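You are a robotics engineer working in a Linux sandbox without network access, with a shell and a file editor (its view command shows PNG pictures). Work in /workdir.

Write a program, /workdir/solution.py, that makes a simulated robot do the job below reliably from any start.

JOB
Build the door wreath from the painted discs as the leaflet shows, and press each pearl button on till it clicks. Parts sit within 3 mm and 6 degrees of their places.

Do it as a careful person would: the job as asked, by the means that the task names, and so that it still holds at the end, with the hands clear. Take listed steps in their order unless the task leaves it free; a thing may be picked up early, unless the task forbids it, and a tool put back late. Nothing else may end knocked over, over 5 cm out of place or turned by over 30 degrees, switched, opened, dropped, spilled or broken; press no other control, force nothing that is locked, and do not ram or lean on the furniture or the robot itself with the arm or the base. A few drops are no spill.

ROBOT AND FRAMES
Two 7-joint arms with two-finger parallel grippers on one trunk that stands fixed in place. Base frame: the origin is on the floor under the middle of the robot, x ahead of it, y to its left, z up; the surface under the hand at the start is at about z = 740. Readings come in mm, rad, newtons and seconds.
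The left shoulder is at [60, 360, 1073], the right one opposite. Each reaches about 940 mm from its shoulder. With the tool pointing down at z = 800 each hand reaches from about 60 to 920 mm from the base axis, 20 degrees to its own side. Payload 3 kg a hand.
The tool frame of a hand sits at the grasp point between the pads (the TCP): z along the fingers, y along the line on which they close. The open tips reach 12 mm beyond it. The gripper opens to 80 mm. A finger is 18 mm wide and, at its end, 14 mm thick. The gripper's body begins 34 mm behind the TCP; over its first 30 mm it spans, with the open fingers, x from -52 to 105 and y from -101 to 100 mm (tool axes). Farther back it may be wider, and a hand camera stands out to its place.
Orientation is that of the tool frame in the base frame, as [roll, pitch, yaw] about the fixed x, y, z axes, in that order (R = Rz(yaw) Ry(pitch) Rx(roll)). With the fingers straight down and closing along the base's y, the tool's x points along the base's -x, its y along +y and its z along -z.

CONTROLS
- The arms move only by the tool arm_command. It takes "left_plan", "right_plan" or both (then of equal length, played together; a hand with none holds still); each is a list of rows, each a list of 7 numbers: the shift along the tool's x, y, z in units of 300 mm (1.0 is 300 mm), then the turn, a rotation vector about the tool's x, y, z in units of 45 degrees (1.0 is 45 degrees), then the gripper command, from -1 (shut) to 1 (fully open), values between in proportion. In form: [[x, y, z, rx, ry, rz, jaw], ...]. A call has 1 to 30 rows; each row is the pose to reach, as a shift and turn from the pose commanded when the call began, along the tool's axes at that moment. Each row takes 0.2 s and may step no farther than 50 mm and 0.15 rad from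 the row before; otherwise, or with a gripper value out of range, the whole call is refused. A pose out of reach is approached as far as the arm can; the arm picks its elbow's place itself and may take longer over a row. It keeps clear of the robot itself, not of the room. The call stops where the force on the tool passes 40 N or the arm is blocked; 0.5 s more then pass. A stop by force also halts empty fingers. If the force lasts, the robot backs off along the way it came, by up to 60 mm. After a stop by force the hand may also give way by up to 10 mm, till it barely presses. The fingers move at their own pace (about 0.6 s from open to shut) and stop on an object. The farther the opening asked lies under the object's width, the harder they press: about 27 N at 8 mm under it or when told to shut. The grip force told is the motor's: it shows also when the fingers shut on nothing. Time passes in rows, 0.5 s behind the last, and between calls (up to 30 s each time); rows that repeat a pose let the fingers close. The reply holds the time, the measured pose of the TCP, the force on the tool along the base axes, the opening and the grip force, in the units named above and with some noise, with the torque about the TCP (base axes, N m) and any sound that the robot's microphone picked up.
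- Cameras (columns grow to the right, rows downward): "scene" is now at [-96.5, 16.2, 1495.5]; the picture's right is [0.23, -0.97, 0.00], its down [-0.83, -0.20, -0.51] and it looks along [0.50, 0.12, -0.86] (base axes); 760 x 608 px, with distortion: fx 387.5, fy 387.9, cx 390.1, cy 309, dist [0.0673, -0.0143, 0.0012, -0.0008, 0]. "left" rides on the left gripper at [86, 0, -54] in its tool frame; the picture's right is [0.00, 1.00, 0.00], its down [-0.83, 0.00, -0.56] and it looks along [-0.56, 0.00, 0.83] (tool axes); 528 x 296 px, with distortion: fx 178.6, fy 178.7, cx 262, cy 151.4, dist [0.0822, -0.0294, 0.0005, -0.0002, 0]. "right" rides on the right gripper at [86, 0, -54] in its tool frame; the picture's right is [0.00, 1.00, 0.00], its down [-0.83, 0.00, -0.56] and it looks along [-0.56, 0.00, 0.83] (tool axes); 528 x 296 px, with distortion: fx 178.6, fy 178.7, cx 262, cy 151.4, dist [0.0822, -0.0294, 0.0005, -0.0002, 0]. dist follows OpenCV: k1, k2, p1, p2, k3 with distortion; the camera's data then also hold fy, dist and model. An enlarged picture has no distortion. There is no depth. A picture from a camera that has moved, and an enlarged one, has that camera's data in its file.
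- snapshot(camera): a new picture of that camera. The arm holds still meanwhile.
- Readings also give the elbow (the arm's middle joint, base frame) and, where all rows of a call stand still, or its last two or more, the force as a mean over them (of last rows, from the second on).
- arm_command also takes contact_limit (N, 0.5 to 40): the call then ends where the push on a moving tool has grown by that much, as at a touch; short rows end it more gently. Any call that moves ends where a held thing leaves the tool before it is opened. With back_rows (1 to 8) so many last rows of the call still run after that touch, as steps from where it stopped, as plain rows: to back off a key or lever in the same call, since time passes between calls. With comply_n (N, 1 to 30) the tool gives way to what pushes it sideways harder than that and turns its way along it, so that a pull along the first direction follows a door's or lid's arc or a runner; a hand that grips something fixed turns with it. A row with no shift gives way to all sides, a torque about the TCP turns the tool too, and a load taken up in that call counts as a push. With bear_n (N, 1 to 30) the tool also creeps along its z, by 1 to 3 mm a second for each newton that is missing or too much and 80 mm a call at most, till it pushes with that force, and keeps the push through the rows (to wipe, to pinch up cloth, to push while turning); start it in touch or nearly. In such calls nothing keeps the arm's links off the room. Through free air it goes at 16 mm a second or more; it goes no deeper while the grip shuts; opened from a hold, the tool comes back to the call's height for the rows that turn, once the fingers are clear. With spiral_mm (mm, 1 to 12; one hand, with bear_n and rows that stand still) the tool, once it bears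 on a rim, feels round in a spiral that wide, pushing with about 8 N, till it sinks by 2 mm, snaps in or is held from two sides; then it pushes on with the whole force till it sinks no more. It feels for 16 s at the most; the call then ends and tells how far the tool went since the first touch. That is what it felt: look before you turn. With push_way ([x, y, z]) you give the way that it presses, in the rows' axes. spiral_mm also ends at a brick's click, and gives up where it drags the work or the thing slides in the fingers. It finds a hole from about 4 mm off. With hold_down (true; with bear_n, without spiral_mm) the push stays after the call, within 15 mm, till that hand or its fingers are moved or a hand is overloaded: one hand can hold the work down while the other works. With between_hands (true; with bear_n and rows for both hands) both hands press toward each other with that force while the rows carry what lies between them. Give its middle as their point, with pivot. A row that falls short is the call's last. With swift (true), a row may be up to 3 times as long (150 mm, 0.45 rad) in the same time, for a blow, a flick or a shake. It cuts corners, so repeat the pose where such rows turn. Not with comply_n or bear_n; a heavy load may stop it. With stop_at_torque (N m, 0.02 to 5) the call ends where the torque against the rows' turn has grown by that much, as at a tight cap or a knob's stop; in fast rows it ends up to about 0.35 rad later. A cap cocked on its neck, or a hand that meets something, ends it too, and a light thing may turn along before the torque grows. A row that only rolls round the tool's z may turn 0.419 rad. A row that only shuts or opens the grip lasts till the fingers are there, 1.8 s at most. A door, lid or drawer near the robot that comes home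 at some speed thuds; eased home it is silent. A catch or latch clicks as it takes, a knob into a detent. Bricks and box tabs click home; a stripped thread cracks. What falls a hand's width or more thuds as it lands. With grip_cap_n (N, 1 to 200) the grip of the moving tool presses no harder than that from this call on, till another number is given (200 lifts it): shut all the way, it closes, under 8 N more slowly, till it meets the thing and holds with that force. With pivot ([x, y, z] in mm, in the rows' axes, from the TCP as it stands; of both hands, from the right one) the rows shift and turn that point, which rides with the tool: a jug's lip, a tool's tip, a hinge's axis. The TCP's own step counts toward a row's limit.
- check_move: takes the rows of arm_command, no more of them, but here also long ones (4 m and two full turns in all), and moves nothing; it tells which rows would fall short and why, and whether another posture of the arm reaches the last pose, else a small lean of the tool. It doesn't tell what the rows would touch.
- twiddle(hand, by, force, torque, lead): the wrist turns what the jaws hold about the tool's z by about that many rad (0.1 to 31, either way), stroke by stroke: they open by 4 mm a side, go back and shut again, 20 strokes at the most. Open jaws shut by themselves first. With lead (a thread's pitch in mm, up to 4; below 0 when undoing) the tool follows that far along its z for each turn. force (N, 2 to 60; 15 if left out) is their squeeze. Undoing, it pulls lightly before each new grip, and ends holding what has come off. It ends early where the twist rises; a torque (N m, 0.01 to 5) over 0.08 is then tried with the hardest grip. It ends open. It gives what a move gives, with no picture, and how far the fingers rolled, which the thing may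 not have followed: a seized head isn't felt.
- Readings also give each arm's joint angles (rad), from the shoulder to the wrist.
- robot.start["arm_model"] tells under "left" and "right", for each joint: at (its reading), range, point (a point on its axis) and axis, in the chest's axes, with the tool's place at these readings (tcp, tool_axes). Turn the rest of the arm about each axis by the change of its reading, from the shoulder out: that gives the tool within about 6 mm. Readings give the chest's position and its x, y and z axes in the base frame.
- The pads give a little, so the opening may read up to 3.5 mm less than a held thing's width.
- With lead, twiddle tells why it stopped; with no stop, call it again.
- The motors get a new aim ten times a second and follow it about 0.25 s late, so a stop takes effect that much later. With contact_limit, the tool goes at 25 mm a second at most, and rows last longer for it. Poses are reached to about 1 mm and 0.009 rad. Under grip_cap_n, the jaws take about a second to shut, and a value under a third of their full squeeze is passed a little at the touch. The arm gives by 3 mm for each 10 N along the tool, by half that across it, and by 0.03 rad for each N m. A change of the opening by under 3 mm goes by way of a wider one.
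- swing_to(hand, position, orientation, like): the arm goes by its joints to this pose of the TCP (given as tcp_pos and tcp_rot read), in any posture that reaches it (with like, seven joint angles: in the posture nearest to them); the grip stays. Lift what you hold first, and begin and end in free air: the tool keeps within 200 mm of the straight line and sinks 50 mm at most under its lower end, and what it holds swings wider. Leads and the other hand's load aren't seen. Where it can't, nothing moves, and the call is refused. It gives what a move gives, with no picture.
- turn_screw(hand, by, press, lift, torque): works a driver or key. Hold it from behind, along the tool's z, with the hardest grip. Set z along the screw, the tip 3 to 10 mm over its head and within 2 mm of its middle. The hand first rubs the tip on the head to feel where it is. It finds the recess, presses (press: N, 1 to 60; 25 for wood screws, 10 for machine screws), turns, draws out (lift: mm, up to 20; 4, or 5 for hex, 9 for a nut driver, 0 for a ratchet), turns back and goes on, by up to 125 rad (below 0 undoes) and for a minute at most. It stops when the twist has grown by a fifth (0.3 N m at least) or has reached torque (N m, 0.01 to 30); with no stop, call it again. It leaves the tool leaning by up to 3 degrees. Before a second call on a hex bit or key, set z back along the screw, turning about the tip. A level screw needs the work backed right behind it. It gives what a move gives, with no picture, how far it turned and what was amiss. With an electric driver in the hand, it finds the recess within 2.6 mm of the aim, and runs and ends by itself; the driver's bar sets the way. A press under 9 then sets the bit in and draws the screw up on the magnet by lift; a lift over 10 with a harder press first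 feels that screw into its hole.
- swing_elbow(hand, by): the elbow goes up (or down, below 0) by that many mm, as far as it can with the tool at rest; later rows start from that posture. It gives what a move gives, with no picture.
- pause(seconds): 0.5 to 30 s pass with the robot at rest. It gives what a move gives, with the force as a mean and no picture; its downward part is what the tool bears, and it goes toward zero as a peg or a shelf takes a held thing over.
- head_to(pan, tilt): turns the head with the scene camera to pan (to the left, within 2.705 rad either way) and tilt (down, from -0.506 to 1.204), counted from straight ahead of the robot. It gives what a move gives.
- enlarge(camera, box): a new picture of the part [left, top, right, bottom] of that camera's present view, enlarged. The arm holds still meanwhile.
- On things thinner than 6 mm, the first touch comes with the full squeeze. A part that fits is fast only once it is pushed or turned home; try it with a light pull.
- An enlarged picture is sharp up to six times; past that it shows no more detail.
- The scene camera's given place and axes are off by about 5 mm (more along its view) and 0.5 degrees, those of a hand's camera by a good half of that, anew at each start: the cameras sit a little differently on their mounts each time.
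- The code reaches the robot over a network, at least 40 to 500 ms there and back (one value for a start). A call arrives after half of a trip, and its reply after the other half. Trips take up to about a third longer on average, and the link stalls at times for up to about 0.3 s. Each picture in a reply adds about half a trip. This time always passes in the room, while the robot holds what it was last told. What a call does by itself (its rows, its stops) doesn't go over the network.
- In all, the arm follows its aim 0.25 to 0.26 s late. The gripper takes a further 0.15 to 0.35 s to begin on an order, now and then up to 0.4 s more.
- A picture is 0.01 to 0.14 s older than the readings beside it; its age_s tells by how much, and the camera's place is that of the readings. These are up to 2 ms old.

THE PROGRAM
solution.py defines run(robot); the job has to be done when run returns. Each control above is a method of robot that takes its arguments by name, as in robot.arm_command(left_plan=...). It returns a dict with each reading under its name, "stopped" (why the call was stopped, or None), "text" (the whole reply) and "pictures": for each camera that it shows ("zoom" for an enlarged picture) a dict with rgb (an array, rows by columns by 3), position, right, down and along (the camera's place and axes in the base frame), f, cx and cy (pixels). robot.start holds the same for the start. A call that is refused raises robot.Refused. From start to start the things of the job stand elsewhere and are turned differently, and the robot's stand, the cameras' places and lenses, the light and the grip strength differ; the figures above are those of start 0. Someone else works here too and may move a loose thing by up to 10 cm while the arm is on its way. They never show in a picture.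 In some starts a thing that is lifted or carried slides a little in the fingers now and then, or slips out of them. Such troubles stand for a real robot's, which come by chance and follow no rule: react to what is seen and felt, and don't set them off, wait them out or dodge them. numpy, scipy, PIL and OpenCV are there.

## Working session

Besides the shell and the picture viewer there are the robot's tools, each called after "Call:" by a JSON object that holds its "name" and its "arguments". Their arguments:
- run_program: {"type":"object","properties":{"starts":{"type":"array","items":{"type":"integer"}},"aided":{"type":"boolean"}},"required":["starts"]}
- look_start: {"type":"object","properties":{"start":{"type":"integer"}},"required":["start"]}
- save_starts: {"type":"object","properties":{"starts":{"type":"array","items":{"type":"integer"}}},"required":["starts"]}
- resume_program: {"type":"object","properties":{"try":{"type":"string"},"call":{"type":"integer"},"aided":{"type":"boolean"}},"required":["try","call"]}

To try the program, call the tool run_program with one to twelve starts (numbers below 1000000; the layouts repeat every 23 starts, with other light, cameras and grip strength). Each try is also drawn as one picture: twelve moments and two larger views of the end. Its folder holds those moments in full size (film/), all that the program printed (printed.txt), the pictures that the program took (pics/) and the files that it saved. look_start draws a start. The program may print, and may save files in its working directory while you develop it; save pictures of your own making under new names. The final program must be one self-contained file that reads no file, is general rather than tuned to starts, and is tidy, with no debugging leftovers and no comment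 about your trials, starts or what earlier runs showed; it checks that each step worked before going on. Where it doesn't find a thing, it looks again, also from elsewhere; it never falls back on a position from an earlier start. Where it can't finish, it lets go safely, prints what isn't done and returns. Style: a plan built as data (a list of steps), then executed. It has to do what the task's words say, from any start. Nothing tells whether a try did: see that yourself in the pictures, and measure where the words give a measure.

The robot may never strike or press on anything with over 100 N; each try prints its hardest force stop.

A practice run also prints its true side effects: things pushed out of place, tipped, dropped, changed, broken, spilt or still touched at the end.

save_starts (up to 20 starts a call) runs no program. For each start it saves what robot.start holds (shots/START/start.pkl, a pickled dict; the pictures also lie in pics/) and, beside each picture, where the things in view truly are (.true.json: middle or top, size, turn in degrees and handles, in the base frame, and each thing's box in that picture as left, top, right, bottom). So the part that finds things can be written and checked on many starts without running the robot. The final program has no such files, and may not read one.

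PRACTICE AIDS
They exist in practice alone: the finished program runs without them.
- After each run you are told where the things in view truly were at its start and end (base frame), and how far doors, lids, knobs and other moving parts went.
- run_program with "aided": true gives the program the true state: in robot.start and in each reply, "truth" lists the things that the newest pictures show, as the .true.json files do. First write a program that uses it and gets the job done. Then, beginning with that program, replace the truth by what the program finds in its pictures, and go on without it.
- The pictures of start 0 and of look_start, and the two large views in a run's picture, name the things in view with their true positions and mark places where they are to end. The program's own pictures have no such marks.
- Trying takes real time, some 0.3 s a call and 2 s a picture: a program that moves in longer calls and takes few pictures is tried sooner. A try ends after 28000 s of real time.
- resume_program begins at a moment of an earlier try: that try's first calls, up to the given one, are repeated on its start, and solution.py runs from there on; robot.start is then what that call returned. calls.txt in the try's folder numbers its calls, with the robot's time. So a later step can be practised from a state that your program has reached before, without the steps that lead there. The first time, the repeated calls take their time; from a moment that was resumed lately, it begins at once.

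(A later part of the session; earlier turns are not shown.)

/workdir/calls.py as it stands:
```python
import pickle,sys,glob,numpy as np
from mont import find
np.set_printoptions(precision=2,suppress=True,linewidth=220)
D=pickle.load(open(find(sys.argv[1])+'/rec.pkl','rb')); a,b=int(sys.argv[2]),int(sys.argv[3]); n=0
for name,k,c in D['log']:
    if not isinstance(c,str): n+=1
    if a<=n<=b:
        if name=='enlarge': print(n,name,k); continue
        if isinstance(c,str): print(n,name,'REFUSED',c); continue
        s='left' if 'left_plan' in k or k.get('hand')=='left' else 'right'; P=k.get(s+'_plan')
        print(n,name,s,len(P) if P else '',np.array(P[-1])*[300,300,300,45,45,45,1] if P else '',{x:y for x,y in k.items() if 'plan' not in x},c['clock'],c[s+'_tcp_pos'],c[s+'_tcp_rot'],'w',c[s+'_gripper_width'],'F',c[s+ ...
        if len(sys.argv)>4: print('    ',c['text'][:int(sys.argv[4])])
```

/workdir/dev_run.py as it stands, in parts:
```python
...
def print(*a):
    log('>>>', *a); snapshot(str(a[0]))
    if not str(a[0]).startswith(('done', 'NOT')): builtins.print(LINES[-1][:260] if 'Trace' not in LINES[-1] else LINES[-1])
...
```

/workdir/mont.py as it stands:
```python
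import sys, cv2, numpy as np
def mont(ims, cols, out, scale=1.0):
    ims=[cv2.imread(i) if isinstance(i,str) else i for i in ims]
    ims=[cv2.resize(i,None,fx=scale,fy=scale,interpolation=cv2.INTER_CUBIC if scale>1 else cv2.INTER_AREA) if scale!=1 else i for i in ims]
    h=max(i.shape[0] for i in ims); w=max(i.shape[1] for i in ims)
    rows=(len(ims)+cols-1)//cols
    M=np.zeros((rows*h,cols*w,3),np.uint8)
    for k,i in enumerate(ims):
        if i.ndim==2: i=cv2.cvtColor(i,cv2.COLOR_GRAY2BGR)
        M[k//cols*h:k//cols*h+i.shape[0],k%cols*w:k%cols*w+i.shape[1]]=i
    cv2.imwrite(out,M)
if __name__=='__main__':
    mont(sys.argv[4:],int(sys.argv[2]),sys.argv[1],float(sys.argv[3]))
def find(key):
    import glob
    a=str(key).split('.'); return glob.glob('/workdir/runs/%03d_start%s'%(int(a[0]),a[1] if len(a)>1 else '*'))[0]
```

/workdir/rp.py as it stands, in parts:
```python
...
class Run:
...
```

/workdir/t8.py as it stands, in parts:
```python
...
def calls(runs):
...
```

```bash
cd /workdir && grep -v -E 'sightings|hue|fixture|calibrate|find_ring' runs/011_start1/log.txt | cut -c1-220 | sed -n 1,260p
```

```text
[0 0s] survey 
[92 76s]    survey missing [] (18.2 cpu)
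[92 76s]    choose short spacer at [364.4 286.  746. ] tilt 0: right direct True cost 3.1 width 21.8 play 5.5 tool [364.4 286.  754.    0.    0.    0. ] (0.9 cpu)
[105 112s]    measure short spacer right 1 [365.2 284.7 746. ] tilt 0 fit 0.79 TRUE short spacer err [ 0.2 -0.3 -0. ] tilt 0
[105 112s]    choose short spacer at [365.2 284.7 746. ] tilt 0: right direct True cost 1.1 width 21.8 play 5.5 tool [365.2 284.7 754.  -60.    0.   -0. ] (0.6 cpu)
[107 115s]    confirm short spacer moved [ 0.1 -0.1  0. ] turn 0.0 fit 0.79
[112 121s]    touch left -0.0 off [-0.7  0.1  0. ] limit 6 force [-0.5, 0.4, -0.6] (0.0 cpu)
[115 125s]    pick width 20.0 held [-0.5  0.   8. ] lean 0 (0.1 cpu)
[117 129s]    check_peg  moved [-4.6  0.8  0. ] turn 0.0 fit 0.08
[117 129s] >>> picture 2, short spacer at 150 degrees from the hanger: the peg is not where it was seen
[118 130s] put_down right
[120 137s]    touch left 6.5 off [ 1.8 -0.7  6.5] limit 3 force [-0.2, -0.6, -0.4] (0.0 cpu)
[122 140s]    put_down [ 500.  -210.6  755.2] tool [ 499.3 -210.   801.   -45.2    0.    -0. ] (0.3 cpu)
[122 140s] survey 
[156 148s]    survey missing [] (12.2 cpu)
[156 148s]    choose short spacer at [ 499.5 -210.   755.1] tilt 0: right direct True cost 3.1 width 21.8 play 5.5 tool [ 499.5 -210.   763.1    0.    -0.     0. ] (0.9 cpu)
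[158 172s]    measure short spacer right 1 [ 499.7 -209.4  755.1] tilt 0 fit 0.79 TRUE short spacer err [ 0.7 -0.4  0.1] tilt 0
[158 172s]    choose short spacer at [ 499.7 -209.4  755.1] tilt 0: right direct True cost 2.1 width 21.8 play 5.5 tool [ 499.7 -209.4  763.1  -75.     0.    -0. ] (0.4 cpu)
[160 174s]    confirm short spacer moved [-0.1  0.4  0. ] turn 0.0 fit 0.78
[165 180s]    touch left -0.6 off [ 1.4  0.  -0.5] limit 6 force [-0.2, -1.4, 1.1] (0.0 cpu)
[168 184s]    pick width 21.4 held [ 0.3 -0.   7.5] lean 0 (0.1 cpu)
[170 189s]    check_peg  moved [ 1.4 -0.9 -0. ] turn 0.0 fit 0.83
[171 189s]    check_grip short spacer was [ 0.3 -0.   7.5] moved [-0.1 -0.6 -0.1] turned [-0.  -0.1 -0. ] fit 0.62 w 21.4 TRUE moved [ 0.3 -0.4 -0.5] tilt 0 (0)
[171 189s] slide_on right [391.  210.8 767.3  34.2  -0.   -0. ]
[177 197s]    touch left 0.9 off [0.3 0.1 0.9] limit 4 force [0.3, -0.1, 0.0] (0.0 cpu)
[180 200s]    check_seat short spacer moved [ 0.2 -1.2  0.9] turn 0.5 fit 0.63
[180 200s] >>> done: picture 2, short spacer at 150 degrees from the hanger
[180 200s]    choose short spacer at [475.7 631.3 746. ] tilt 0: left direct True cost 2.9 width 21.8 play 5.5 tool [475.7 631.3 754.  -45.    0.   -0. ] (0.4 cpu)
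[186 211s]    measure short spacer left 1 [475.4 631.1 746. ] tilt 0 fit 0.77 TRUE short spacer err [-0.6  0.1 -0. ] tilt 0
[186 211s]    choose short spacer at [475.4 631.1 746. ] tilt 0: left direct True cost 2.1 width 21.8 play 5.5 tool [475.4 631.1 754.  -45.    0.   -0. ] (0.4 cpu)
[188 214s]    confirm short spacer moved [0.3 0.1 0. ] turn 0.0 fit 0.76
[193 220s]    touch left 0.1 off [ 0.  -0.5  0.1] limit 6 force [0.0, -0.6, 1.2] (0.0 cpu)
[196 224s]    pick width 21.4 held [0.3 0.  8.1] lean 0 (0.1 cpu)
[198 228s]    check_peg  moved [-0.   0.4 -0. ] turn 0.0 fit 0.82
[199 228s]    check_grip short spacer was [0.3 0.  8.1] moved [-1.3  0.3  0.5] turned [ 0.  -0.7  0. ] fit 0.72 w 21.4 TRUE moved [-1.5 -0.1 -0.6] tilt 0 (1)
[199 228s] slide_on left [560.7 209.  767.9 -30.2   0.1   0.2]
[205 237s]    touch left 1.0 off [-0.8 -0.9  1. ] limit 4 force [0.3, -0.8, -0.3] (0.0 cpu)
[208 240s]    check_seat short spacer moved [-1.1 -0.4  0.8] turn 0.4 fit 0.60
[208 240s] >>> done: picture 2, short spacer at 30 degrees from the hanger
[208 240s]    choose short spacer at [598.8 634.4 746. ] tilt 0: left direct True cost 3.2 width 21.8 play 5.5 tool [598.8 634.4 754.  -45.    0.   -0. ] (0.4 cpu)
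[210 244s]    measure short spacer left 1 [600.  634.6 746. ] tilt 0 fit 0.75 TRUE short spacer err [ 0.   0.6 -0. ] tilt 0
[210 244s]    choose short spacer at [600.  634.6 746. ] tilt 0: left direct True cost 2.3 width 21.8 play 5.5 tool [600.  634.6 754.  -45.    0.   -0. ] (0.3 cpu)
[212 246s]    confirm short spacer moved [-0.4  0.1  0. ] turn 0.0 fit 0.76
[217 252s]    touch left -0.3 off [ 0.7  1.6 -0.3] limit 6 force [-0.5, 0.2, 0.1] (0.0 cpu)
[220 256s]    pick width 20.4 held [-0.8 -0.   7.6] lean 0 (0.1 cpu)
[223 262s]    check_peg  moved [ 0.1 -0.7 -0. ] turn 0.0 fit 0.81
[224 262s]    check_grip short spacer was [-0.8 -0.   7.6] moved [-0.5  0.3 -0.2] turned [ 0.  -0.9  0. ] fit 0.77 w 20.0 TRUE moved [-0.9  0.5 -0.3] tilt 1 (1)
[224 262s] slide_on left [473.5  62.8 767.4 -38.9   0.1   0.2]
[230 271s]    touch left 0.8 off [-0.7 -1.   0.8] limit 4 force [0.2, 0.2, 0.1] (0.0 cpu)
[233 274s]    check_seat short spacer moved [-0.9 -0.7  0.7] turn 0.5 fit 0.59
[233 274s] >>> done: picture 2, short spacer at -90 degrees from the hanger
[233 274s]    choose red disc at [808.3 533.1 747. ] tilt 0: left direct True cost 4.4 width 26.8 play 5.5 tool [ 807.7  532.4  755.6 -135.     5.    -4.9] (0.4 cpu)
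[235 279s]    measure red disc left 1 [810.4 534.4 747. ] tilt 0 fit 0.91 TRUE red flower disc err [-0.6  0.4 -0. ] tilt 0
[235 279s]    choose red disc at [810.4 534.4 747. ] tilt 0: left direct True cost 3.2 width 26.8 play 5.5 tool [ 809.6  533.9  755.6 -150.     3.5   -6.1] (0.4 cpu)
[237 282s]    confirm red disc moved [ 0.   0.1 -0. ] turn 0.0 fit 0.82
[242 288s]    touch left -0.7 off [ 0.  -0.3 -0.7] limit 6 force [-0.1, -0.8, -0.1] (0.0 cpu)
[245 292s]    pick width 25.2 held [0.1 0.  7.9] lean 7 (0.1 cpu)
[248 298s]    check_peg  moved [-0.3 -0.9 -0. ] turn 0.0 fit 0.82
[249 298s]    check_grip red disc was [0.1 0.  7.9] moved [ 1.  -0.4 -0.1] turned [ 0. -0.  0.] fit 0.84 w 25.2 TRUE moved [ 0.5 -0.8 -0.3] tilt 0 (0)
[249 298s] slide_on left [391.9 207.8 780.4 -57.9   6.2   3.6]
[254 305s]    touch left 1.5 off [ 0.1 -0.1  1.5] limit 4 force [0.4, -0.6, -0.7] (0.0 cpu)
[257 308s]    check_seat red disc moved [-0.   0.1 -0.3] turn 0.1 fit 0.79
[257 308s] >>> done: picture 3, red disc at 150 degrees from the hanger
[257 308s]    choose pink disc at [554.8 390.3 756.2] tilt 0: left direct True cost 1.8 width 26.8 play 5.5 tool [554.8 390.3 764.9 -60.   -0.    0. ] (0.6 cpu)
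[259 311s]    measure pink disc left 1 [555.2 390.7 756.2] tilt 0 fit 0.90 TRUE pink flower disc err [-0.8  0.7  0.2] tilt 0
[259 311s]    choose pink disc at [555.2 390.7 756.2] tilt 0: left direct True cost 1.3 width 26.8 play 5.5 tool [555.2 390.7 764.9 -90.   -0.    0. ] (0.6 cpu)
[261 314s]    confirm pink disc moved [ 0.2  0.1 -0. ] turn 0.0 fit 0.78
[266 320s]    touch left 0.2 off [ 1.1 -0.1  0.3] limit 6 force [-0.5, -0.1, 0.0] (0.0 cpu)
[269 324s]    pick width 25.8 held [0.  0.  9.1] lean 0 (0.1 cpu)
[271 327s]    check_peg  moved [ 0.1 -0.2 -0. ] turn 0.0 fit 0.70
[272 327s]    check_grip pink disc was [0.  0.  9.1] moved [-1.  -0.5  0.4] turned [-0.  -0.2  0. ] fit 0.82 w 25.8 TRUE moved [-1.1 -0.5  0. ] tilt 0 (0)
[272 327s] slide_on left [ 561.2  208.   782.2 -111.2    0.2   -0.1]
[278 336s]    touch left 0.9 off [0.9 1.2 0.9] limit 4 force [-0.4, 0.6, -0.6] (0.0 cpu)
[281 338s]    check_seat pink disc moved [ 1.1  2.1 -0.3] turn 0.1 fit 0.76
[281 338s] >>> done: picture 3, pink disc at 30 degrees from the hanger
[281 338s]    choose violet disc at [451.8 520.6 756.2] tilt 0: left direct True cost 3.1 width 26.8 play 5.5 tool [451.8 520.6 764.9 -60.   -0.    0. ] (0.5 cpu)
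[283 342s]    measure violet disc left 1 [451.8 521.  756.2] tilt 0 fit 0.91 TRUE violet flower disc err [-1.2  1.   0.2] tilt 0
[283 342s]    choose violet disc at [451.8 521.  756.2] tilt 0: left direct True cost 2.4 width 26.8 play 5.5 tool [451.8 521.  764.9 -45.   -0.    0. ] (0.4 cpu)
[285 345s]    confirm violet disc moved [ 0.3 -0.1 -0. ] turn 0.0 fit 0.77
[290 351s]    touch left 0.6 off [0.6 0.1 0.6] limit 6 force [0.3, 0.4, 0.3] (0.0 cpu)
[293 355s]    pick width 26.1 held [0.2 0.  9. ] lean 0 (0.1 cpu)
[295 359s]    check_peg  moved [ 1.8  1.2 -0. ] turn 0.0 fit 0.82
[296 359s]    check_grip violet disc was [0.2 0.  9. ] moved [0.2 0.  0.6] turned [ 0.  -0.1  0. ] fit 0.76 w 26.1 TRUE moved [-0.8 -0.1  0.7] tilt 0 (0)
[296 359s] slide_on left [476.1  62.4 782.3  -1.7   0.1   0.2]
[302 367s]    touch left 0.7 off [1.  0.2 0.7] limit 4 force [0.3, 0.2, 1.3] (0.0 cpu)
[305 370s]    check_seat violet disc moved [ 1.4  0.5 -0.2] turn 0.2 fit 0.77
[305 370s] >>> done: picture 3, violet disc at -90 degrees from the hanger
[305 370s]    choose tall spacer at [ 621.5 -239.8  763.1] tilt 0: right direct True cost 2.2 width 21.8 play 5.5 tool [ 621.5 -239.8  775.1  -15.    -0.     0. ] (1.4 cpu)
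[308 378s]    measure tall spacer right 1 [ 621.6 -239.1  763.1] tilt 0 fit 0.82 TRUE tall spacer err [ 0.6 -1.1  0.1] tilt 0
[308 378s]    choose tall spacer at [ 621.6 -239.1  763.1] tilt 0: right direct True cost 1.2 width 21.8 play 5.5 tool [ 621.6 -239.1  775.1  -75.     0.    -0. ] (1.0 cpu)
[310 381s]    confirm tall spacer moved [ 0.4 -0.1  0. ] turn 0.0 fit 0.79
[315 388s]    touch left -0.0 off [-0.4  0.5 -0. ] limit 6 force [-0.1, -0.2, -0.3] (0.0 cpu)
[318 392s]    pick width 21.3 held [-0.4  0.  12. ] lean 0 (0.1 cpu)
[320 396s]    check_peg  moved [ 2.2 -2.2  0. ] turn 0.0 fit 0.84
[321 396s]    check_grip tall spacer was [-0.4  0.  12. ] moved [ 0.2 -1.  -0.2] turned [0.  0.1 0. ] fit 0.74 w 21.3 TRUE moved [ 0.8  0.1 -0.5] tilt 0 (0)
[321 396s] slide_on right [393.2 110.2 779.8   2.3   0.    0.1]
[327 403s]    touch left 48.5 off [ 1.   0.5 48.4] limit 4 force [-0.4, 0.1, 0.0] (0.0 cpu)
[328 407s]    touch left 1.5 off [0.2 0.7 1.5] limit 6 force [-0.3, -0.4, 0.2] (0.0 cpu)
[331 410s]    check_seat tall spacer moved [-1.  -0.1  0.9] turn 0.2 fit 0.59
[331 410s] >>> done: picture 4, tall spacer at -150 degrees from the hanger
[331 410s]    choose tall spacer at [ 526.4 -377.4  754. ] tilt 0: right direct True cost 3.1 width 21.8 play 5.5 tool [ 526.4 -377.4  766.    15.    -0.    -0. ] (0.9 cpu)
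[333 415s]    measure tall spacer right 1 [ 526.2 -375.6  754. ] tilt 0 fit 0.80 TRUE tall spacer err [ 0.2 -0.6 -0. ] tilt 0
[333 415s]    choose tall spacer at [ 526.2 -375.6  754. ] tilt 0: right direct True cost 2.0 width 21.8 play 5.5 tool [ 526.2 -375.6  766.    75.    -0.    -0. ] (0.6 cpu)
[335 417s]    confirm tall spacer moved [-0.  -0.3  0. ] turn 0.0 fit 0.77
[340 424s]    touch left 0.6 off [-0.4  0.8  0.6] limit 6 force [-0.4, -0.4, 0.1] (0.0 cpu)
[343 428s]    pick width 19.8 held [ 0.7  0.  12.7] lean 0 (0.1 cpu)
[346 434s]    check_peg  moved [-2.   0.4 -0. ] turn 0.0 fit 0.88
[347 434s]    check_grip tall spacer was [ 0.7  0.  12.7] moved [-1.4 -0.4  1.5] turned [-0.   0.5  0. ] fit 0.82 w 19.8 TRUE moved [-0.3  0.2  1.6] tilt 0 (0)
[347 434s] slide_on right [477.7 257.4 782.  -40.4   0.1  -0.4]
[353 443s]    touch left 0.7 off [ 0.1 -0.9  0.7] limit 4 force [-0.4, 0.0, 1.0] (0.0 cpu)
[356 446s]    check_seat tall spacer moved [-0.4 -0.1  1.1] turn 0.8 fit 0.64
[356 446s] >>> done: picture 4, tall spacer at 90 degrees from the hanger
[356 446s]    choose tall spacer at [362.1 -83.4 750.9] tilt 90: left direct False cost 49.1 width 21.8 play 5.5 tool [ 369.3  -83.5  756.1 -180.7    0.3   28. ] (0.6 cpu)
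[361 459s]    measure tall spacer left 1 [361.3 -82.1 750.9] tilt 90 fit 0.72 TRUE tall spacer err [-0.7  0.9  0.9] tilt 90
[366 466s]    measure tall spacer left 2 [361.6 -81.6 750.9] tilt 90 fit 0.70 TRUE tall spacer err [-0.4  1.4  0.9] tilt 90
[366 466s]    choose tall spacer at [361.6 -81.6 750.9] tilt 90: left direct False cost 48.3 width 21.8 play 5.5 tool [ 368.9  -81.7  756.1 -180.1    0.    28. ] (0.4 cpu)
[368 472s]    confirm tall spacer moved [ 0.7 -0.8 -0. ] turn 0.0 fit 0.72
[373 479s]    touch left -0.9 off [-0.3  0.4 -0.9] limit 6 force [0.2, 0.3, 0.3] (0.0 cpu)
[376 483s]    pick width 20.1 held [-4.1 -0.   7.2] lean 62 (0.1 cpu)
[376 483s] put_down left
[381 493s]    touch left 4.4 off [ 0.7 -0.6  4.4] limit 3 force [0.0, -0.4, -0.8] (0.0 cpu)
[383 496s]    put_down [ 497.7 -225.4  763.2] tool [ 494.7 -224.4  806.1 -179.9    0.4  -56.9] (0.2 cpu)
[383 496s]    choose tall spacer at [ 497.7 -225.4  763.2] tilt 0: left direct True cost 1.6 width 21.8 play 5.5 tool [ 497.7 -225.4  769.7 -180.     0.    -0. ] (2.0 cpu)
[385 501s]    measure tall spacer left 1 [ 497.6 -225.1  763.1] tilt 0 fit 0.85 TRUE tall spacer err [-1.4 -0.1  0.1] tilt 180
[385 501s]    choose tall spacer at [ 497.6 -225.1  763.1] tilt 0: left direct True cost 1.0 width 21.8 play 5.5 tool [ 497.6 -225.1  775.1 -180.     0.     0. ] (1.1 cpu)
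[387 504s]    confirm tall spacer moved [0.4 0.  0. ] turn 0.0 fit 0.81
[390 509s]    touch left 0.9 off [-0.2 -0.5  0.9] limit 6 force [0.7, 0.2, 0.9] (0.0 cpu)
[393 513s]    pick width 20.2 held [ 0.2  0.  12.9] lean 0 (0.1 cpu)
[395 516s]    check_peg  moved [1.1 1.5 0. ] turn 0.0 fit 0.82
[396 516s]    check_grip tall spacer was [ 0.2  0.  12.9] moved [ 0.9 -0.4  0.4] turned [ 0.   0.4 -0. ] fit 0.78 w 20.2 TRUE moved [0.8 0.2 0.8] tilt 180 (1)
[396 516s] slide_on left [ 562.3  110.   780.6 -120.7   -0.    -0.1]
[402 526s]    touch left 1.3 off [0.2 1.  1.4] limit 4 force [0.1, -0.6, 0.2] (0.0 cpu)
[405 529s]    check_seat tall spacer moved [-0.2  1.7  0.3] turn 0.2 fit 0.55
[405 529s] >>> done: picture 4, tall spacer at -30 degrees from the hanger
[405 529s]    choose white disc at [ 735.6 -321.2  754.8] tilt 7: right direct True cost 3.1 width 26.8 play 5.5 tool [ 736.5 -321.6  763.5  -24.6    2.9    6.4] (0.5 cpu)
[408 539s]    measure white disc right 1 [ 736.7 -320.9  754. ] tilt 7 fit 0.88 TRUE white flower disc err [ 0.7 -0.9 -0. ] tilt 7
[410 543s]    measure white disc right 2 [ 736.8 -320.9  754.1] tilt 7 fit 0.87 TRUE white flower disc err [ 0.8 -0.9  0.1] tilt 7
[410 543s]    choose white disc at [ 736.8 -320.9  754.1] tilt 7: right direct True cost 2.4 width 26.8 play 5.5 tool [ 737.7 -321.3  762.7  -25.3    3.     6.3] (0.5 cpu)
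[412 546s]    confirm white disc moved [-0.1 -0.   0. ] turn 0.0 fit 0.82
[417 552s]    touch left 0.3 off [-0.3 -0.1  0.3] limit 6 force [-0.2, 0.5, 0.1] (0.0 cpu)
[420 557s]    pick width 25.2 held [ 0.3 -0.   9.1] lean 0 (0.1 cpu)
[422 561s]    check_peg  moved [ 1.  -2.7  0. ] turn 0.0 fit 0.74
[423 561s]    check_grip white disc was [ 0.3 -0.   9.1] moved [ 0.5 -0.1  0.2] turned [ 1.  -0.4  0. ] fit 0.83 w 24.6 TRUE moved [ 1.4 -0.1 -0. ] tilt 1 (1)
[423 561s] slide_on right [394.3 108.7 798.1 -41.9   0.9  -0.6]
[429 569s]    touch left 1.0 off [0. 0. 1.] limit 4 force [-0.5, -0.4, 3.9] (0.0 cpu)
[432 572s]    check_seat white disc moved [ 0.3 -0.4 -0.2] turn 0.2 fit 0.80
[432 572s] >>> done: picture 5, white disc at -150 degrees from the hanger
[432 572s]    choose pearl button at [423.5 298.5 748. ] tilt 0: right direct False cost 41.3 width 18 play 5.5 tool [423.5 298.5 754.  -60.    0.   -0. ] (0.4 cpu)
[438 579s]    measure pearl button right 1 [424.3 297.1 748. ] tilt 0 fit 0.85 true?
[438 579s]    choose pearl button at [424.3 297.1 748. ] tilt 0: right direct False cost 40.9 width 18 play 5.5 tool [424.3 297.1 754.  -60.    0.   -0. ] (0.2 cpu)
[442 584s]    confirm pearl button moved [ 0.4  0.  -0. ] turn 0.0 fit 0.83
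[447 590s]    touch left 1.0 off [-0.2  0.5  1. ] limit 6 force [-0.4, 0.6, -0.2] (0.0 cpu)
[450 594s]    pick width 17.0 held [-0.2  0.   6.8] lean 0 (0.1 cpu)
[450 594s] put_down right
[452 601s]    touch left 3.5 off [-0.   0.7  3.5] limit 3 force [-0.4, -0.1, 0.0] (0.0 cpu)
[454 604s]    put_down [662.5  46.1 748. ] tool [661.8  46.  788.3 -45.   -0.1   0.1] (0.2 cpu)
[454 604s]    choose blue disc at [ 554.6 -120.2  756.1] tilt 0: right direct True cost 2.1 width 26.8 play 5.5 tool [ 554.6 -120.2  764.8  -15.     0.    -0. ] (1.1 cpu)
[456 607s]    measure blue disc right 1 [ 555.  -120.3  756.1] tilt 0 fit 0.92 TRUE blue flower disc err [-0.  -1.3  0.1] tilt 0
[456 607s]    choose blue disc at [ 555.  -120.3  756.1] tilt 0: right direct True cost 1.7 width 26.8 play 5.5 tool [ 555.  -120.3  764.8  -15.     0.    -0. ] (0.5 cpu)
[458 610s]    confirm blue disc moved [-0.   0.2 -0. ] turn 0.0 fit 0.76
[463 616s]    touch left 0.1 off [-0.7 -0.1  0.2] limit 6 force [0.1, -0.3, 0.3] (0.0 cpu)
[466 620s]    pick width 25.3 held [-0.6 -0.   8.9] lean 0 (0.1 cpu)
[468 624s]    check_peg  moved [-3.3  0.9 -0. ] turn 0.0 fit 0.87
[469 624s]    check_grip blue disc was [-0.6 -0.   8.9] moved [ 0.4 -0.8  0.1] turned [ 0.  -0.3 -0. ] fit 0.78 w 25.3 TRUE moved [0.9 0.3 0.1] tilt 0 (0)
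[469 624s] slide_on right [476.6 257.  797.7   7.6  -0.3   0. ]
[475 632s]    touch left 1.3 off [-0.6  0.7  1.3] limit 4 force [0.3, 0.0, 0.5] (0.0 cpu)
[478 635s]    check_seat blue disc moved [-0.2  0.7 -0.2] turn 0.3 fit 0.81
[478 635s] >>> done: picture 5, blue disc at 90 degrees from the hanger
[478 635s]    choose yellow disc at [ 416.6 -311.6  761.6] tilt 0: right direct True cost 3.3 width 26.8 play 5.5 tool [ 416.6 -311.6  770.3   -0.    -0.     0. ] (0.8 cpu)
[480 640s]    measure yellow disc right 1 [ 420.1 -313.   756.1] tilt 0 fit 0.86 TRUE yellow flower disc err [ 0.1 -1.   0.1] tilt 0
[482 644s]    measure yellow disc right 2 [ 420.1 -312.9  756.1] tilt 0 fit 0.86 TRUE yellow flower disc err [ 0.1 -0.9  0.1] tilt 0
[482 644s]    choose yellow disc at [ 420.1 -312.9  756.1] tilt 0: right direct True cost 2.6 width 26.8 play 5.5 tool [ 420.1 -312.9  764.8  -60.    -0.     0. ] (0.4 cpu)
[484 647s]    confirm yellow disc moved [ 0.1 -0.3 -0. ] turn 0.0 fit 0.76
[489 653s]    touch left 0.1 off [0.7 0.3 0.2] limit 6 force [-0.7, 0.6, -0.2] (0.0 cpu)
[492 657s]    pick width 26.3 held [0.1 0.  8.6] lean 0 (0.1 cpu)
[494 661s]    check_peg  moved [3.2 2.4 0. ] turn 0.0 fit 0.83
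[495 661s]    check_grip yellow disc was [0.1 0.  8.6] moved [0.7 0.5 0.7] turned [ 0.  -0.3  0. ] fit 0.82 w 26.3 TRUE moved [1.9 0.5 0.5] tilt 0 (0)
[495 661s] slide_on right [563.  109.7 798.  -81.2   0.2  -0.4]
[501 668s]    touch left 22.0 off [ 1.3 -1.2 22. ] limit 4 force [0.3, 0.5, 0.2] (0.0 cpu)
[502 670s]    touch left 0.8 off [-0.1 -0.8  0.8] limit 6 force [-1.1, -0.3, 1.4] (0.0 cpu)
[505 673s]    check_seat yellow disc moved [-0.1 -0.7 -0.2] turn 0.2 fit 0.76
[505 673s] >>> done: picture 5, yellow disc at -30 degrees from the hanger
[505 673s]    choose pearl button at [440.2 -32.4 748. ] tilt 0: right direct True cost 1.9 width 18 play 5.5 tool [440.2 -32.4 754.  -60.    0.   -0. ] (0.8 cpu)
[507 676s]    measure pearl button right 1 [440.8 -32.6 748. ] tilt 0 fit 0.87 true?
[507 676s]    choose pearl button at [440.8 -32.6 748. ] tilt 0: right direct True cost 1.5 width 18 play 5.5 tool [440.8 -32.6 754.  -60.    0.   -0. ] (0.4 cpu)
[509 679s]    confirm pearl button moved [ 0.1 -0.1 -0. ] turn 0.0 fit 0.83
[514 685s]    touch left 7.2 off [ 0.2 -0.4  7.2] limit 6 force [-0.1, -0.6, -0.1] (0.0 cpu)
[514 685s] >>> picture 6, pearl button at 150 degrees from the hanger: something keeps the fingers from the pearl button
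[514 685s] survey 
[539 694s]    survey missing [] (12.4 cpu)
[539 694s]    choose pearl button at [440.2 -32.4 748. ] tilt 0: right direct True cost 2.8 width 18 play 5.5 tool [440.2 -32.4 754.   75.   -0.   -0. ] (0.8 cpu)
[546 721s]    measure pearl button right 1 [440.8 -32.7 748. ] tilt 0 fit 0.86 true?
[546 721s]    choose pearl button at [440.8 -32.7 748. ] tilt 0: right direct True cost 3.1 width 18 play 5.5 tool [ 440.8  -32.7  754.  -105.    -0.    -0. ] (0.4 cpu)
[558 733s]    confirm pearl button moved [-0.2 -0.4 -0. ] turn 0.0 fit 0.84
[563 739s]    touch left 0.4 off [ 1.  -1.   0.4] limit 6 force [0.1, 0.3, -0.1] (0.0 cpu)
[566 743s]    pick width 17.1 held [0.7 0.  6.4] lean 0 (0.1 cpu)
[568 746s]    check_peg  moved [ 0.3 -0.3  0. ] turn 0.0 fit 0.57
[569 746s]    check_grip pearl button was [0.7 0.  6.4] moved [-1.9  0.2  1. ] turned [-0. -1. -0.] fit 0.75 w 17.1 
[569 746s] slide_on right [392.3 208.7 795.2 -76.8   0.9   0.3]
[575 752s]    touch left 7.6 off [1.2 0.2 7.7] limit 4 force [0.7, -0.1, 0.7] (0.0 cpu)
[576 754s]    touch left 11.6 off [ 1.2  0.4 11.6] limit 15 force [0.1, -0.4, 1.3] (0.0 cpu)
[582 762s]    check_peg  moved [-0.3 -1.  -0. ] turn 0.0 fit 0.64
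[583 762s]    check_grip pearl button was [-1.2  0.2  7.4] moved [ 7.  -0.1 -3.9] turned [  0. -36.   0.] fit 0.62 w 17.1 
[583 762s] put_down right
[595 777s]    touch left 4.3 off [0.1 0.  4.3] limit 3 force [0.1, -1.0, 0.6] (0.0 cpu)
[597 780s]    put_down [ 498.2 -135.1  760.6] tool [ 498.9 -138.4  802.5  -74.9  -31.7   -8.2] (0.2 cpu)
[597 780s]    choose pearl button at [406.4 373.7 757.3] tilt 0: left direct True cost 3.2 width 18 play 5.5 tool [406.4 373.7 763.3  -0.   -0.   -0. ] (0.7 cpu)
[606 793s]    measure pearl button left 1 [406.4 373.9 757.3] tilt 0 fit 0.84 true?
[606 793s]    choose pearl button at [406.4 373.9 757.3] tilt 0: left direct True cost 2.5 width 18 play 5.5 tool [406.4 373.9 763.3   0.    0.   -0. ] (0.4 cpu)
[608 797s]    confirm pearl button moved [ 0.2  0.  -0. ] turn 0.0 fit 0.81
[613 803s]    touch left -0.1 off [-0.7  0.3 -0.1] limit 6 force [0.6, -0.3, -0.4] (0.0 cpu)
[616 807s]    pick width 17.2 held [-0.7  0.   5.9] lean 0 (0.1 cpu)
[618 810s]    check_peg  moved [-1.1  1.2  0. ] turn 0.0 fit 0.70
[619 810s]    check_grip pearl button was [-0.7  0.   5.9] moved [ 0.   0.3 -0. ] turned [-0.1  1.8  0. ] fit 0.69 w 17.2 
[619 810s] slide_on left [390.7 207.6 793.8  31.1   0.1  -0.3]
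[625 817s] HEARD heard: snap
[625 817s]    touch left 1.8 off [ 0.1 -0.6  1.8] limit 4 force [-0.4, 0.4, -0.1] (0.0 cpu)
[628 820s]    check_seat pearl button moved [ 0.9  0.9 -0.6] turn 0.1 fit 0.89
[628 820s] >>> done: picture 6, pearl button at 150 degrees from the hanger
[628 820s]    choose pearl button at [ 557.5 -240.7  757.1] tilt 0: right direct True cost 3.2 width 18 play 5.5 tool [ 557.5 -240.7  763.1   90.    -0.    -0. ] (0.8 cpu)
[634 831s]    measure pearl button right 1 [ 557.8 -240.   757.1] tilt 0 fit 0.84 true?
[634 831s]    choose pearl button at [ 557.8 -240.   757.1] tilt 0: right direct True cost 2.4 width 18 play 5.5 tool [ 557.8 -240.   763.1  -90.     0.    -0. ] (0.4 cpu)
[636 834s]    confirm pearl button moved [-0.  -0.2 -0. ] turn 0.0 fit 0.80
[641 840s]    touch left 0.5 off [-1.1 -0.5  0.5] limit 6 force [0.7, -0.2, -0.7] (0.0 cpu)
[644 844s]    pick width 17.1 held [ 0.4 -0.   6.5] lean 0 (0.1 cpu)
[646 848s]    check_peg  moved [ 0.9 -0.2 -0. ] turn 0.0 fit 0.63
[647 848s]    check_grip pearl button was [ 0.4 -0.   6.5] moved [-0.4  0.2  0.3] turned [-0.1  0.8  0. ] fit 0.78 w 17.1 
[647 848s] slide_on right [562.1 208.9 794.3 -75.3  -0.   -0. ]
[653 855s]    touch left 6.1 off [ 0.2 -0.2  6.1] limit 4 force [-0.8, -0.4, 0.6] (0.0 cpu)
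[654 856s] HEARD heard: snap
[654 856s]    touch left 5.3 off [0.3 0.4 5.3] limit 15 force [-1.1, -2.2, 9.1] (0.0 cpu)
[657 860s]    check_seat pearl button moved [ 0.6 -0.2 -0.3] turn 0.2 fit 0.88
[657 860s] >>> done: picture 6, pearl button at 30 degrees from the hanger
[657 860s]    choose pearl button at [556.   56.5 764.8] tilt 55: None (0.5 cpu)
[663 872s]    measure pearl button left 1 [577.6  54.7 750.5] tilt 20 fit 0.52 true?
[665 876s]    measure pearl button left 2 [553.8  40.2 792.3] tilt 111 fit 0.33 true?
[670 891s]    measure pearl button left 1 [603.8  38.  795.1] tilt 44 fit 0.56 true?
[672 895s]    measure pearl button left 2 [579.4  24.9 749. ] tilt 90 fit 0.16 true?
[672 895s] >>> picture 6, pearl button at -90 degrees from the hanger: the pearl button is not where it was seen
[672 895s] survey 
[692 900s]    survey missing [] (12.9 cpu)
[692 900s]    choose pearl button at [557.1  57.8 764.8] tilt 55: None (0.6 cpu)
[694 922s]    measure pearl button left 1 [577.8  52.2 750.7] tilt 22 fit 0.49 true?
[696 926s]    measure pearl button left 2 [552.1  40.7 792.4] tilt 114 fit 0.35 true?
[701 939s]    measure pearl button left 1 [602.6  37.5 794.8] tilt 42 fit 0.53 true?
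[703 943s]    measure pearl button left 2 [575.9  25.8 749. ] tilt 90 fit 0.15 true?
[703 943s] >>> picture 6, pearl button at -90 degrees from the hanger: the pearl button is not where it was seen
[703 943s] survey 
[724 948s]    survey missing [] (12.7 cpu)
[724 948s]    choose pearl button at [660.9  45.1 748. ] tilt 0: left direct True cost 2.6 width 18 play 5.5 tool [660.9  45.1 754.  -15.   -0.    0. ] (1.3 cpu)
[726 971s]    measure pearl button left 1 [660.7  46.1 748. ] tilt 0 fit 0.75 true?
[726 971s]    choose pearl button at [660.7  46.1 748. ] tilt 0: left direct True cost 2.1 width 18 play 5.5 tool [660.7  46.1 754.  -15.    0.   -0. ] (0.8 cpu)
[728 976s]    confirm pearl button moved [0.1 0.2 0. ] turn 0.0 fit 0.80
[732 981s]    touch left -0.5 off [ 0.4  0.  -0.5] limit 6 force [-0.3, -0.2, 0.3] (0.0 cpu)
[735 985s]    pick width 17.5 held [0.3 0.  5.3] lean 0 (0.1 cpu)
[737 987s]    check_peg  moved [-1.2  0.1 -0. ] turn 0.0 fit 0.62
[738 987s]    check_grip pearl button was [0.3 0.  5.3] moved [-3.   0.2  2.1] turned [-0.1 -1.1 -0. ] fit 0.63 w 17.5 
[738 987s] slide_on left [475.9  62.6 795.3  -4.3   0.    1.4]
[744 994s]    touch left 6.5 off [0.2 0.9 6.6] limit 4 force [1.5, 0.2, 0.0] (0.0 cpu)
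[745 996s]    touch left 8.7 off [-0.4 -0.7  8.8] limit 15 force [-0.4, -0.4, 1.7] (0.0 cpu)
```

View /workdir/start0/pics/000_scene.png

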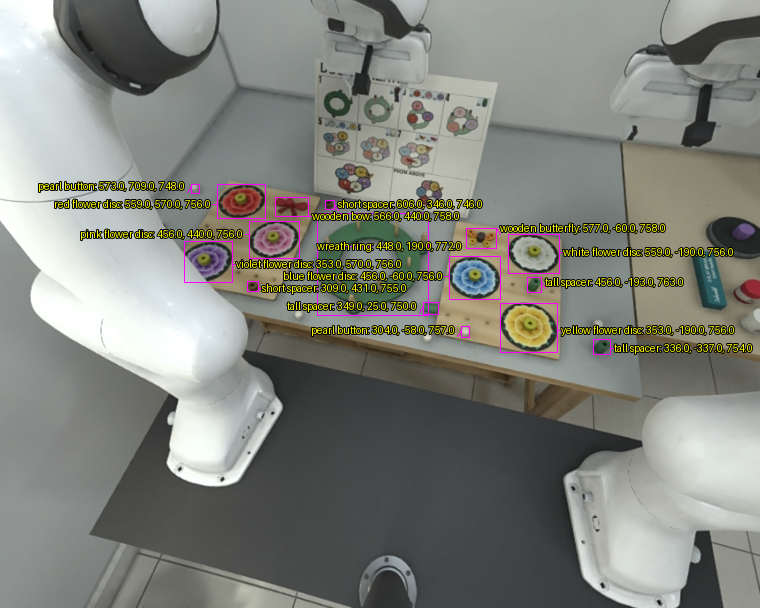

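```bash
cd /workdir && grep -v -E 'sightings|hue|fixture|calibrate|find_ring' runs/011_start0/log.txt | cut -c1-200 | tail -48; python3 - <<'E'
from rp import *
r=Run('11.0')
n=[i for i,c in enumerate(r.calls) if c and c[0]=='enlarge' and c[1]['camera']=='left'][20]
c=r.calls[n][2]; print(n,c.keys()); print({k:v for k,v in c['pictures']['zoom'].items() if k!='rgb'}); print(c['text'])
E
```

```text
[576 767s]    touch left 0.1 off [-0.6  0.3  0.1] limit 6 force [-0.8, -2.0, -1.0] (0.0 cpu)
[579 771s]    pick width 16.7 held [ 0.3 -0.   6.1] lean 0 (0.1 cpu)
[581 773s]    check_peg  moved [ 0.1  0.8 -0. ] turn 0.0 fit 0.61
[582 773s]    check_grip pearl button was [ 0.3 -0.   6.1] moved [-0.3  0.1 -0.1] turned [-0.   6.6 -0. ] fit 0.72 w 16.7 
[582 773s] slide_on right [366.1 241.5 793.7 113.5   6.    2.5]
[588 780s]    touch left 2.5 off [0.3 0.4 2.6] limit 4 force [-0.3, -0.3, 1.1] (0.0 cpu)
[589 781s] HEARD heard: snap
[589 781s]    touch left 5.8 off [0.3 0.9 5.8] limit 15 force [-2.8, -4.1, 12.1] (0.0 cpu)
[592 784s]    check_seat pearl button moved [ 0.9 -1.   4.4] turn 0.0 fit 0.37
[594 788s]    check_seat pearl button moved [ 0. -1.  8.] turn 0.0 fit 0.47
[597 792s]    check_seat pearl button moved [1.2 1.3 4.1] turn 0.1 fit 0.37
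[597 792s] >>> picture 6, pearl button at 150 degrees from the hanger: the right hand found no way
[597 792s] survey 
[653 850s]    survey missing [] (18.2 cpu)
[653 850s]    choose pearl button at [274.7  17.9 751.6] tilt 30: right direct True cost 8.2 width 18 play 5.5 tool [274.1  17.9 756.1  -0.4  -0.1 -14. ] (0.9 cpu)
[658 861s]    measure pearl button right 1 [276.1  19.3 748. ] tilt 0 fit 0.85 true?
[663 869s]    measure pearl button right 2 [275.2  19.1 748. ] tilt 0 fit 0.73 true?
[663 869s]    choose pearl button at [275.2  19.1 748. ] tilt 0: right direct True cost 1.8 width 18 play 5.5 tool [275.2  19.1 754.  105.    0.   -0. ] (0.5 cpu)
[665 872s]    confirm pearl button moved [-0.   0.4 -0. ] turn 0.0 fit 0.83
[670 878s]    touch left 0.4 off [-0.  -0.   0.4] limit 6 force [0.7, 0.6, -0.5] (0.0 cpu)
[673 882s]    pick width 17.2 held [-0.1  0.   6.4] lean 0 (0.1 cpu)
[675 885s]    check_peg  moved [ 3.7 -2.  -0. ] turn 0.0 fit 0.32
[675 885s] >>> picture 6, pearl button at 150 degrees from the hanger: the peg is not where it was seen
[676 886s] put_down right
[678 893s]    touch left 3.6 off [-0.1 -0.1  3.6] limit 3 force [0.4, -0.3, 0.0] (0.0 cpu)
[680 896s]    put_down [397.8 -52.3 757.2] tool [398.3 -52.6 798.4 119.9  -0.1  -0.1] (0.2 cpu)
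[680 896s] survey 
[704 918s]    survey missing [] (12.5 cpu)
[704 918s]    choose pearl button at [396.8 -53.  760.9] tilt 34: left direct True cost 8.0 width 18 play 5.5 tool [393.9 -52.8 767.2  -4.9   0.    0. ] (0.5 cpu)
[706 922s]    measure pearl button left 1 [398.7 -54.  757.2] tilt 0 fit 0.77 true?
[711 930s]    measure pearl button left 2 [399.  -53.8 757.2] tilt 0 fit 0.77 true?
[711 930s]    choose pearl button at [399.  -53.8 757.2] tilt 0: left direct True cost 2.3 width 18 play 5.5 tool [399.  -53.8 763.2 -60.    0.   -0. ] (0.6 cpu)
[713 933s]    confirm pearl button moved [-0. -0. -0.] turn 0.0 fit 0.75
[718 939s]    touch left 0.2 off [-0.2 -0.3  0.2] limit 6 force [0.2, -0.1, 0.7] (0.0 cpu)
[721 942s]    pick width 17.2 held [-0.2 -0.   5.6] lean 0 (0.1 cpu)
[723 945s]    check_peg  moved [-4.   2.3  0. ] turn 0.0 fit 0.36
[723 945s] >>> picture 6, pearl button at 150 degrees from the hanger: the peg is not where it was seen
[724 946s] put_down left
[726 953s]    touch left 4.4 off [-0.1 -0.   4.4] limit 3 force [-0.8, 0.9, 1.1] (0.0 cpu)
[728 956s]    put_down [397.7 -52.2 757.2] tool [ 397.5  -52.2  797.5 -149.6    0.1    0. ] (0.5 cpu)
[730 962s] >>> NOT DONE: picture 6, pearl button at 150 degrees from the hanger
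[730 962s] >>> NOT DONE: picture 6, pearl button at 30 degrees from the hanger
[730 962s] >>> NOT DONE: picture 6, pearl button at -90 degrees from the hanger
[730 962s] >>> NOT DONE: picture 6, pearl button at -150 degrees from the hanger
[730 962s] >>> NOT DONE: picture 6, pearl button at 90 degrees from the hanger
[730 962s] >>> NOT DONE: picture 6, pearl button at -30 degrees from the hanger
[730 962s] >>> NOT DONE: picture 7, butterfly at -60 degrees from the hanger
[730 962s] >>> NOT DONE: picture 7, bow at 180 degrees from the hanger
154 dict_keys(['stopped', 'text', '4.79 times; it has an f, cx and cy of its own', 'truth', 'pictures'])
{'position': array([380.5, 501.2, 829.8]), 'right': array([ 0.71, -0.71, -0.  ]), 'down': array([-0.4 , -0.41,  0.82]), 'along': array([-0.58, -0.58, -0.57]), 'f': 856.1, 'cx': 282.7, 'cy': 183.4, 'age_s': 0.02}
4.79 times; it has an f, cx and cy of its own
```

```bash
cd /workdir && python3 - <<'E'
from rp import *
r=Run('11.0')
c=r.calls[154][2]; print(c['pictures']['zoom']['right'].tolist(), c['pictures']['zoom']['position'].tolist()); print(r.calls[153][2]['left_tcp_rot'])
print(r.start['arm_model']['left']['range'], r.start['arm_model']['right']['range'])
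E
python3 calls.py 11.0 584 597 | cut -c1-330
```

```text
[0.7076, -0.7066, -0.0041] [380.5, 501.2, 829.8]
[-3.138, 0.364, 0.787]
[[-2.86234, 2.86234], [-1.72788, 1.72788], [-2.86234, 2.86234], [0.10472, 3.03687], [-2.86234, 2.86234], [-0.57596, 3.12414], [-3.64774, 2.07694]] [[-2.86234, 2.86234], [-1.72788, 1.72788], [-2.86234, 2.86234], [0.10472, 3.03687], [-2.86234, 2.86234], [-0.57596, 3.12414], [-3.64774, 2.07694]]
584 arm_command right 1 [ 2.58  0.25 17.69  0.21  0.01  0.28 -1.  ] {} 775.6 [365.6, 241.0, 804.2] [-3.134, 0.11, -1.164] w 16.7 F [-0.6, 0.1, -0.6] J [0.574, 0.833, 0.564, 1.737, -0.531, 0.66, -0.592] E [272.4, -169.2, 1235.7] 
585 arm_command right 1 [-0.27 -0.64 -0.2  -0.32 -0.16 -0.23 -1.  ] {} 776.5 [367.8, 241.3, 803.8] [3.138, 0.118, -1.159] w 16.7 F [0.1, -0.3, -0.5] J [0.562, 0.84, 0.572, 1.73, -0.522, 0.663, -0.613] E [273.6, -171.6, 1231.0] 
586 arm_command right 1 [-0.92  1.5  -0.53  0.35  0.3   0.05 -1.  ] {} 777.3 [365.2, 242.5, 804.6] [-3.135, 0.108, -1.155] w 16.7 F [0.0, 0.5, 1.1] J [0.576, 0.833, 0.564, 1.731, -0.532, 0.665, -0.599] E [270.1, -168.9, 1235.5] 
587 arm_command right 1 [ 1.3  -0.4   0.03 -0.21 -0.27  0.28 -1.  ] {} 778.1 [365.8, 240.4, 804.3] [-3.135, 0.118, -1.164] w 16.7 F [-0.8, -0.6, -0.7] J [0.567, 0.831, 0.565, 1.744, -0.527, 0.649, -0.595] E [272.9, -170.5, 1236.4] 
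588 arm_command right 4 [ 0.49 -0.61 11.59 -0.27  0.3  -0.23 -1.  ] {'contact_limit': 4} 779.8 [366.4, 241.9, 795.3] [3.136, 0.108, -1.162] w 16.7 F [-0.3, -0.3, 1.1] J [0.579, 0.855, 0.559, 1.717, -0.529, 0.665, -0.6] E [274.6, -168.8, 1227.1] stopped in row 4 (right hand): the force on the tool changed by as much as was asked;
589 arm_command right 3 [ 0.97  0.42  6.5   0.45 -0.28 -0.12 -1.  ] {'contact_limit': 15} 781.0 [366.4, 242.4, 794.5] [-3.134, 0.113, -1.163] w 16.7 F [-2.8, -4.1, 12.1] J [0.581, 0.853, 0.553, 1.724, -0.538, 0.646, -0.593] E [274.6, -168.8, 1227.1] 
590 arm_command right 1 [ 0.   -0.    0.   -0.   -0.   -0.   -0.31] {} 783.1 [366.3, 242.1, 794.4] [-3.136, 0.114, -1.163] w 28.0 F [0.3, 0.0, 0.5] J [0.581, 0.852, 0.553, 1.726, -0.536, 0.648, -0.593] E [274.6, -168.8, 1227.1] 
591 arm_command right 4 [ -3.98  -0.19 -34.77   0.    -0.    -0.    -0.31] {} 784.5 [366.4, 241.2, 824.0] [-3.134, 0.115, -1.154] w 28.0 F [-0.1, -0.1, -0.3] J [0.553, 0.796, 0.586, 1.749, -0.51, 0.682, -0.614] E [270.1, -176.5, 1245.0] 
592 enlarge {'camera': 'right', 'box': [192, 134, 327, 210]}
593 arm_command right 12 [ -6.92  -7.41 -33.23   3.94   5.9   74.91  -0.31] {} 787.9 [371.4, 246.7, 857.0] [3.138, 0.0, -2.468] w 28.0 F [-0.2, 0.1, 0.0] J [0.817, 0.695, 0.323, 1.667, -0.276, 0.824, 0.585] E [222.1, -151.5, 1267.3] 
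594 enlarge {'camera': 'right', 'box': [197, 120, 320, 189]}
595 arm_command right 13 [ 7.35 -7.79 -0.89  0.16 -0.16 90.   -0.31] {} 791.4 [370.4, 236.5, 858.2] [-3.138, 0.002, 2.246] w 28.0 F [0.1, 0.2, -0.3] J [1.065, 0.639, 0.03, 1.716, -0.026, 0.792, 2.002] E [180.2, -135.1, 1278.0] 
596 swing_to right   {'hand': 'right', 'position': [370.4, 236.5, 858.2], 'orientation': [-3.1379999999999995, 0.0020000000000000018, 2.246], 'like': [1.221803846959527, 0.6428018311845642, -0.14778198312174412, 1.717824986537727, 0.12459722205180934, 0.7899012305029748, 1.912386419461255]} 792.5 [370.8, 236.3, 858.1] [-3.14, 0.
597 enlarge {'camera': 'right', 'box': [197, 119, 319, 187]}
```

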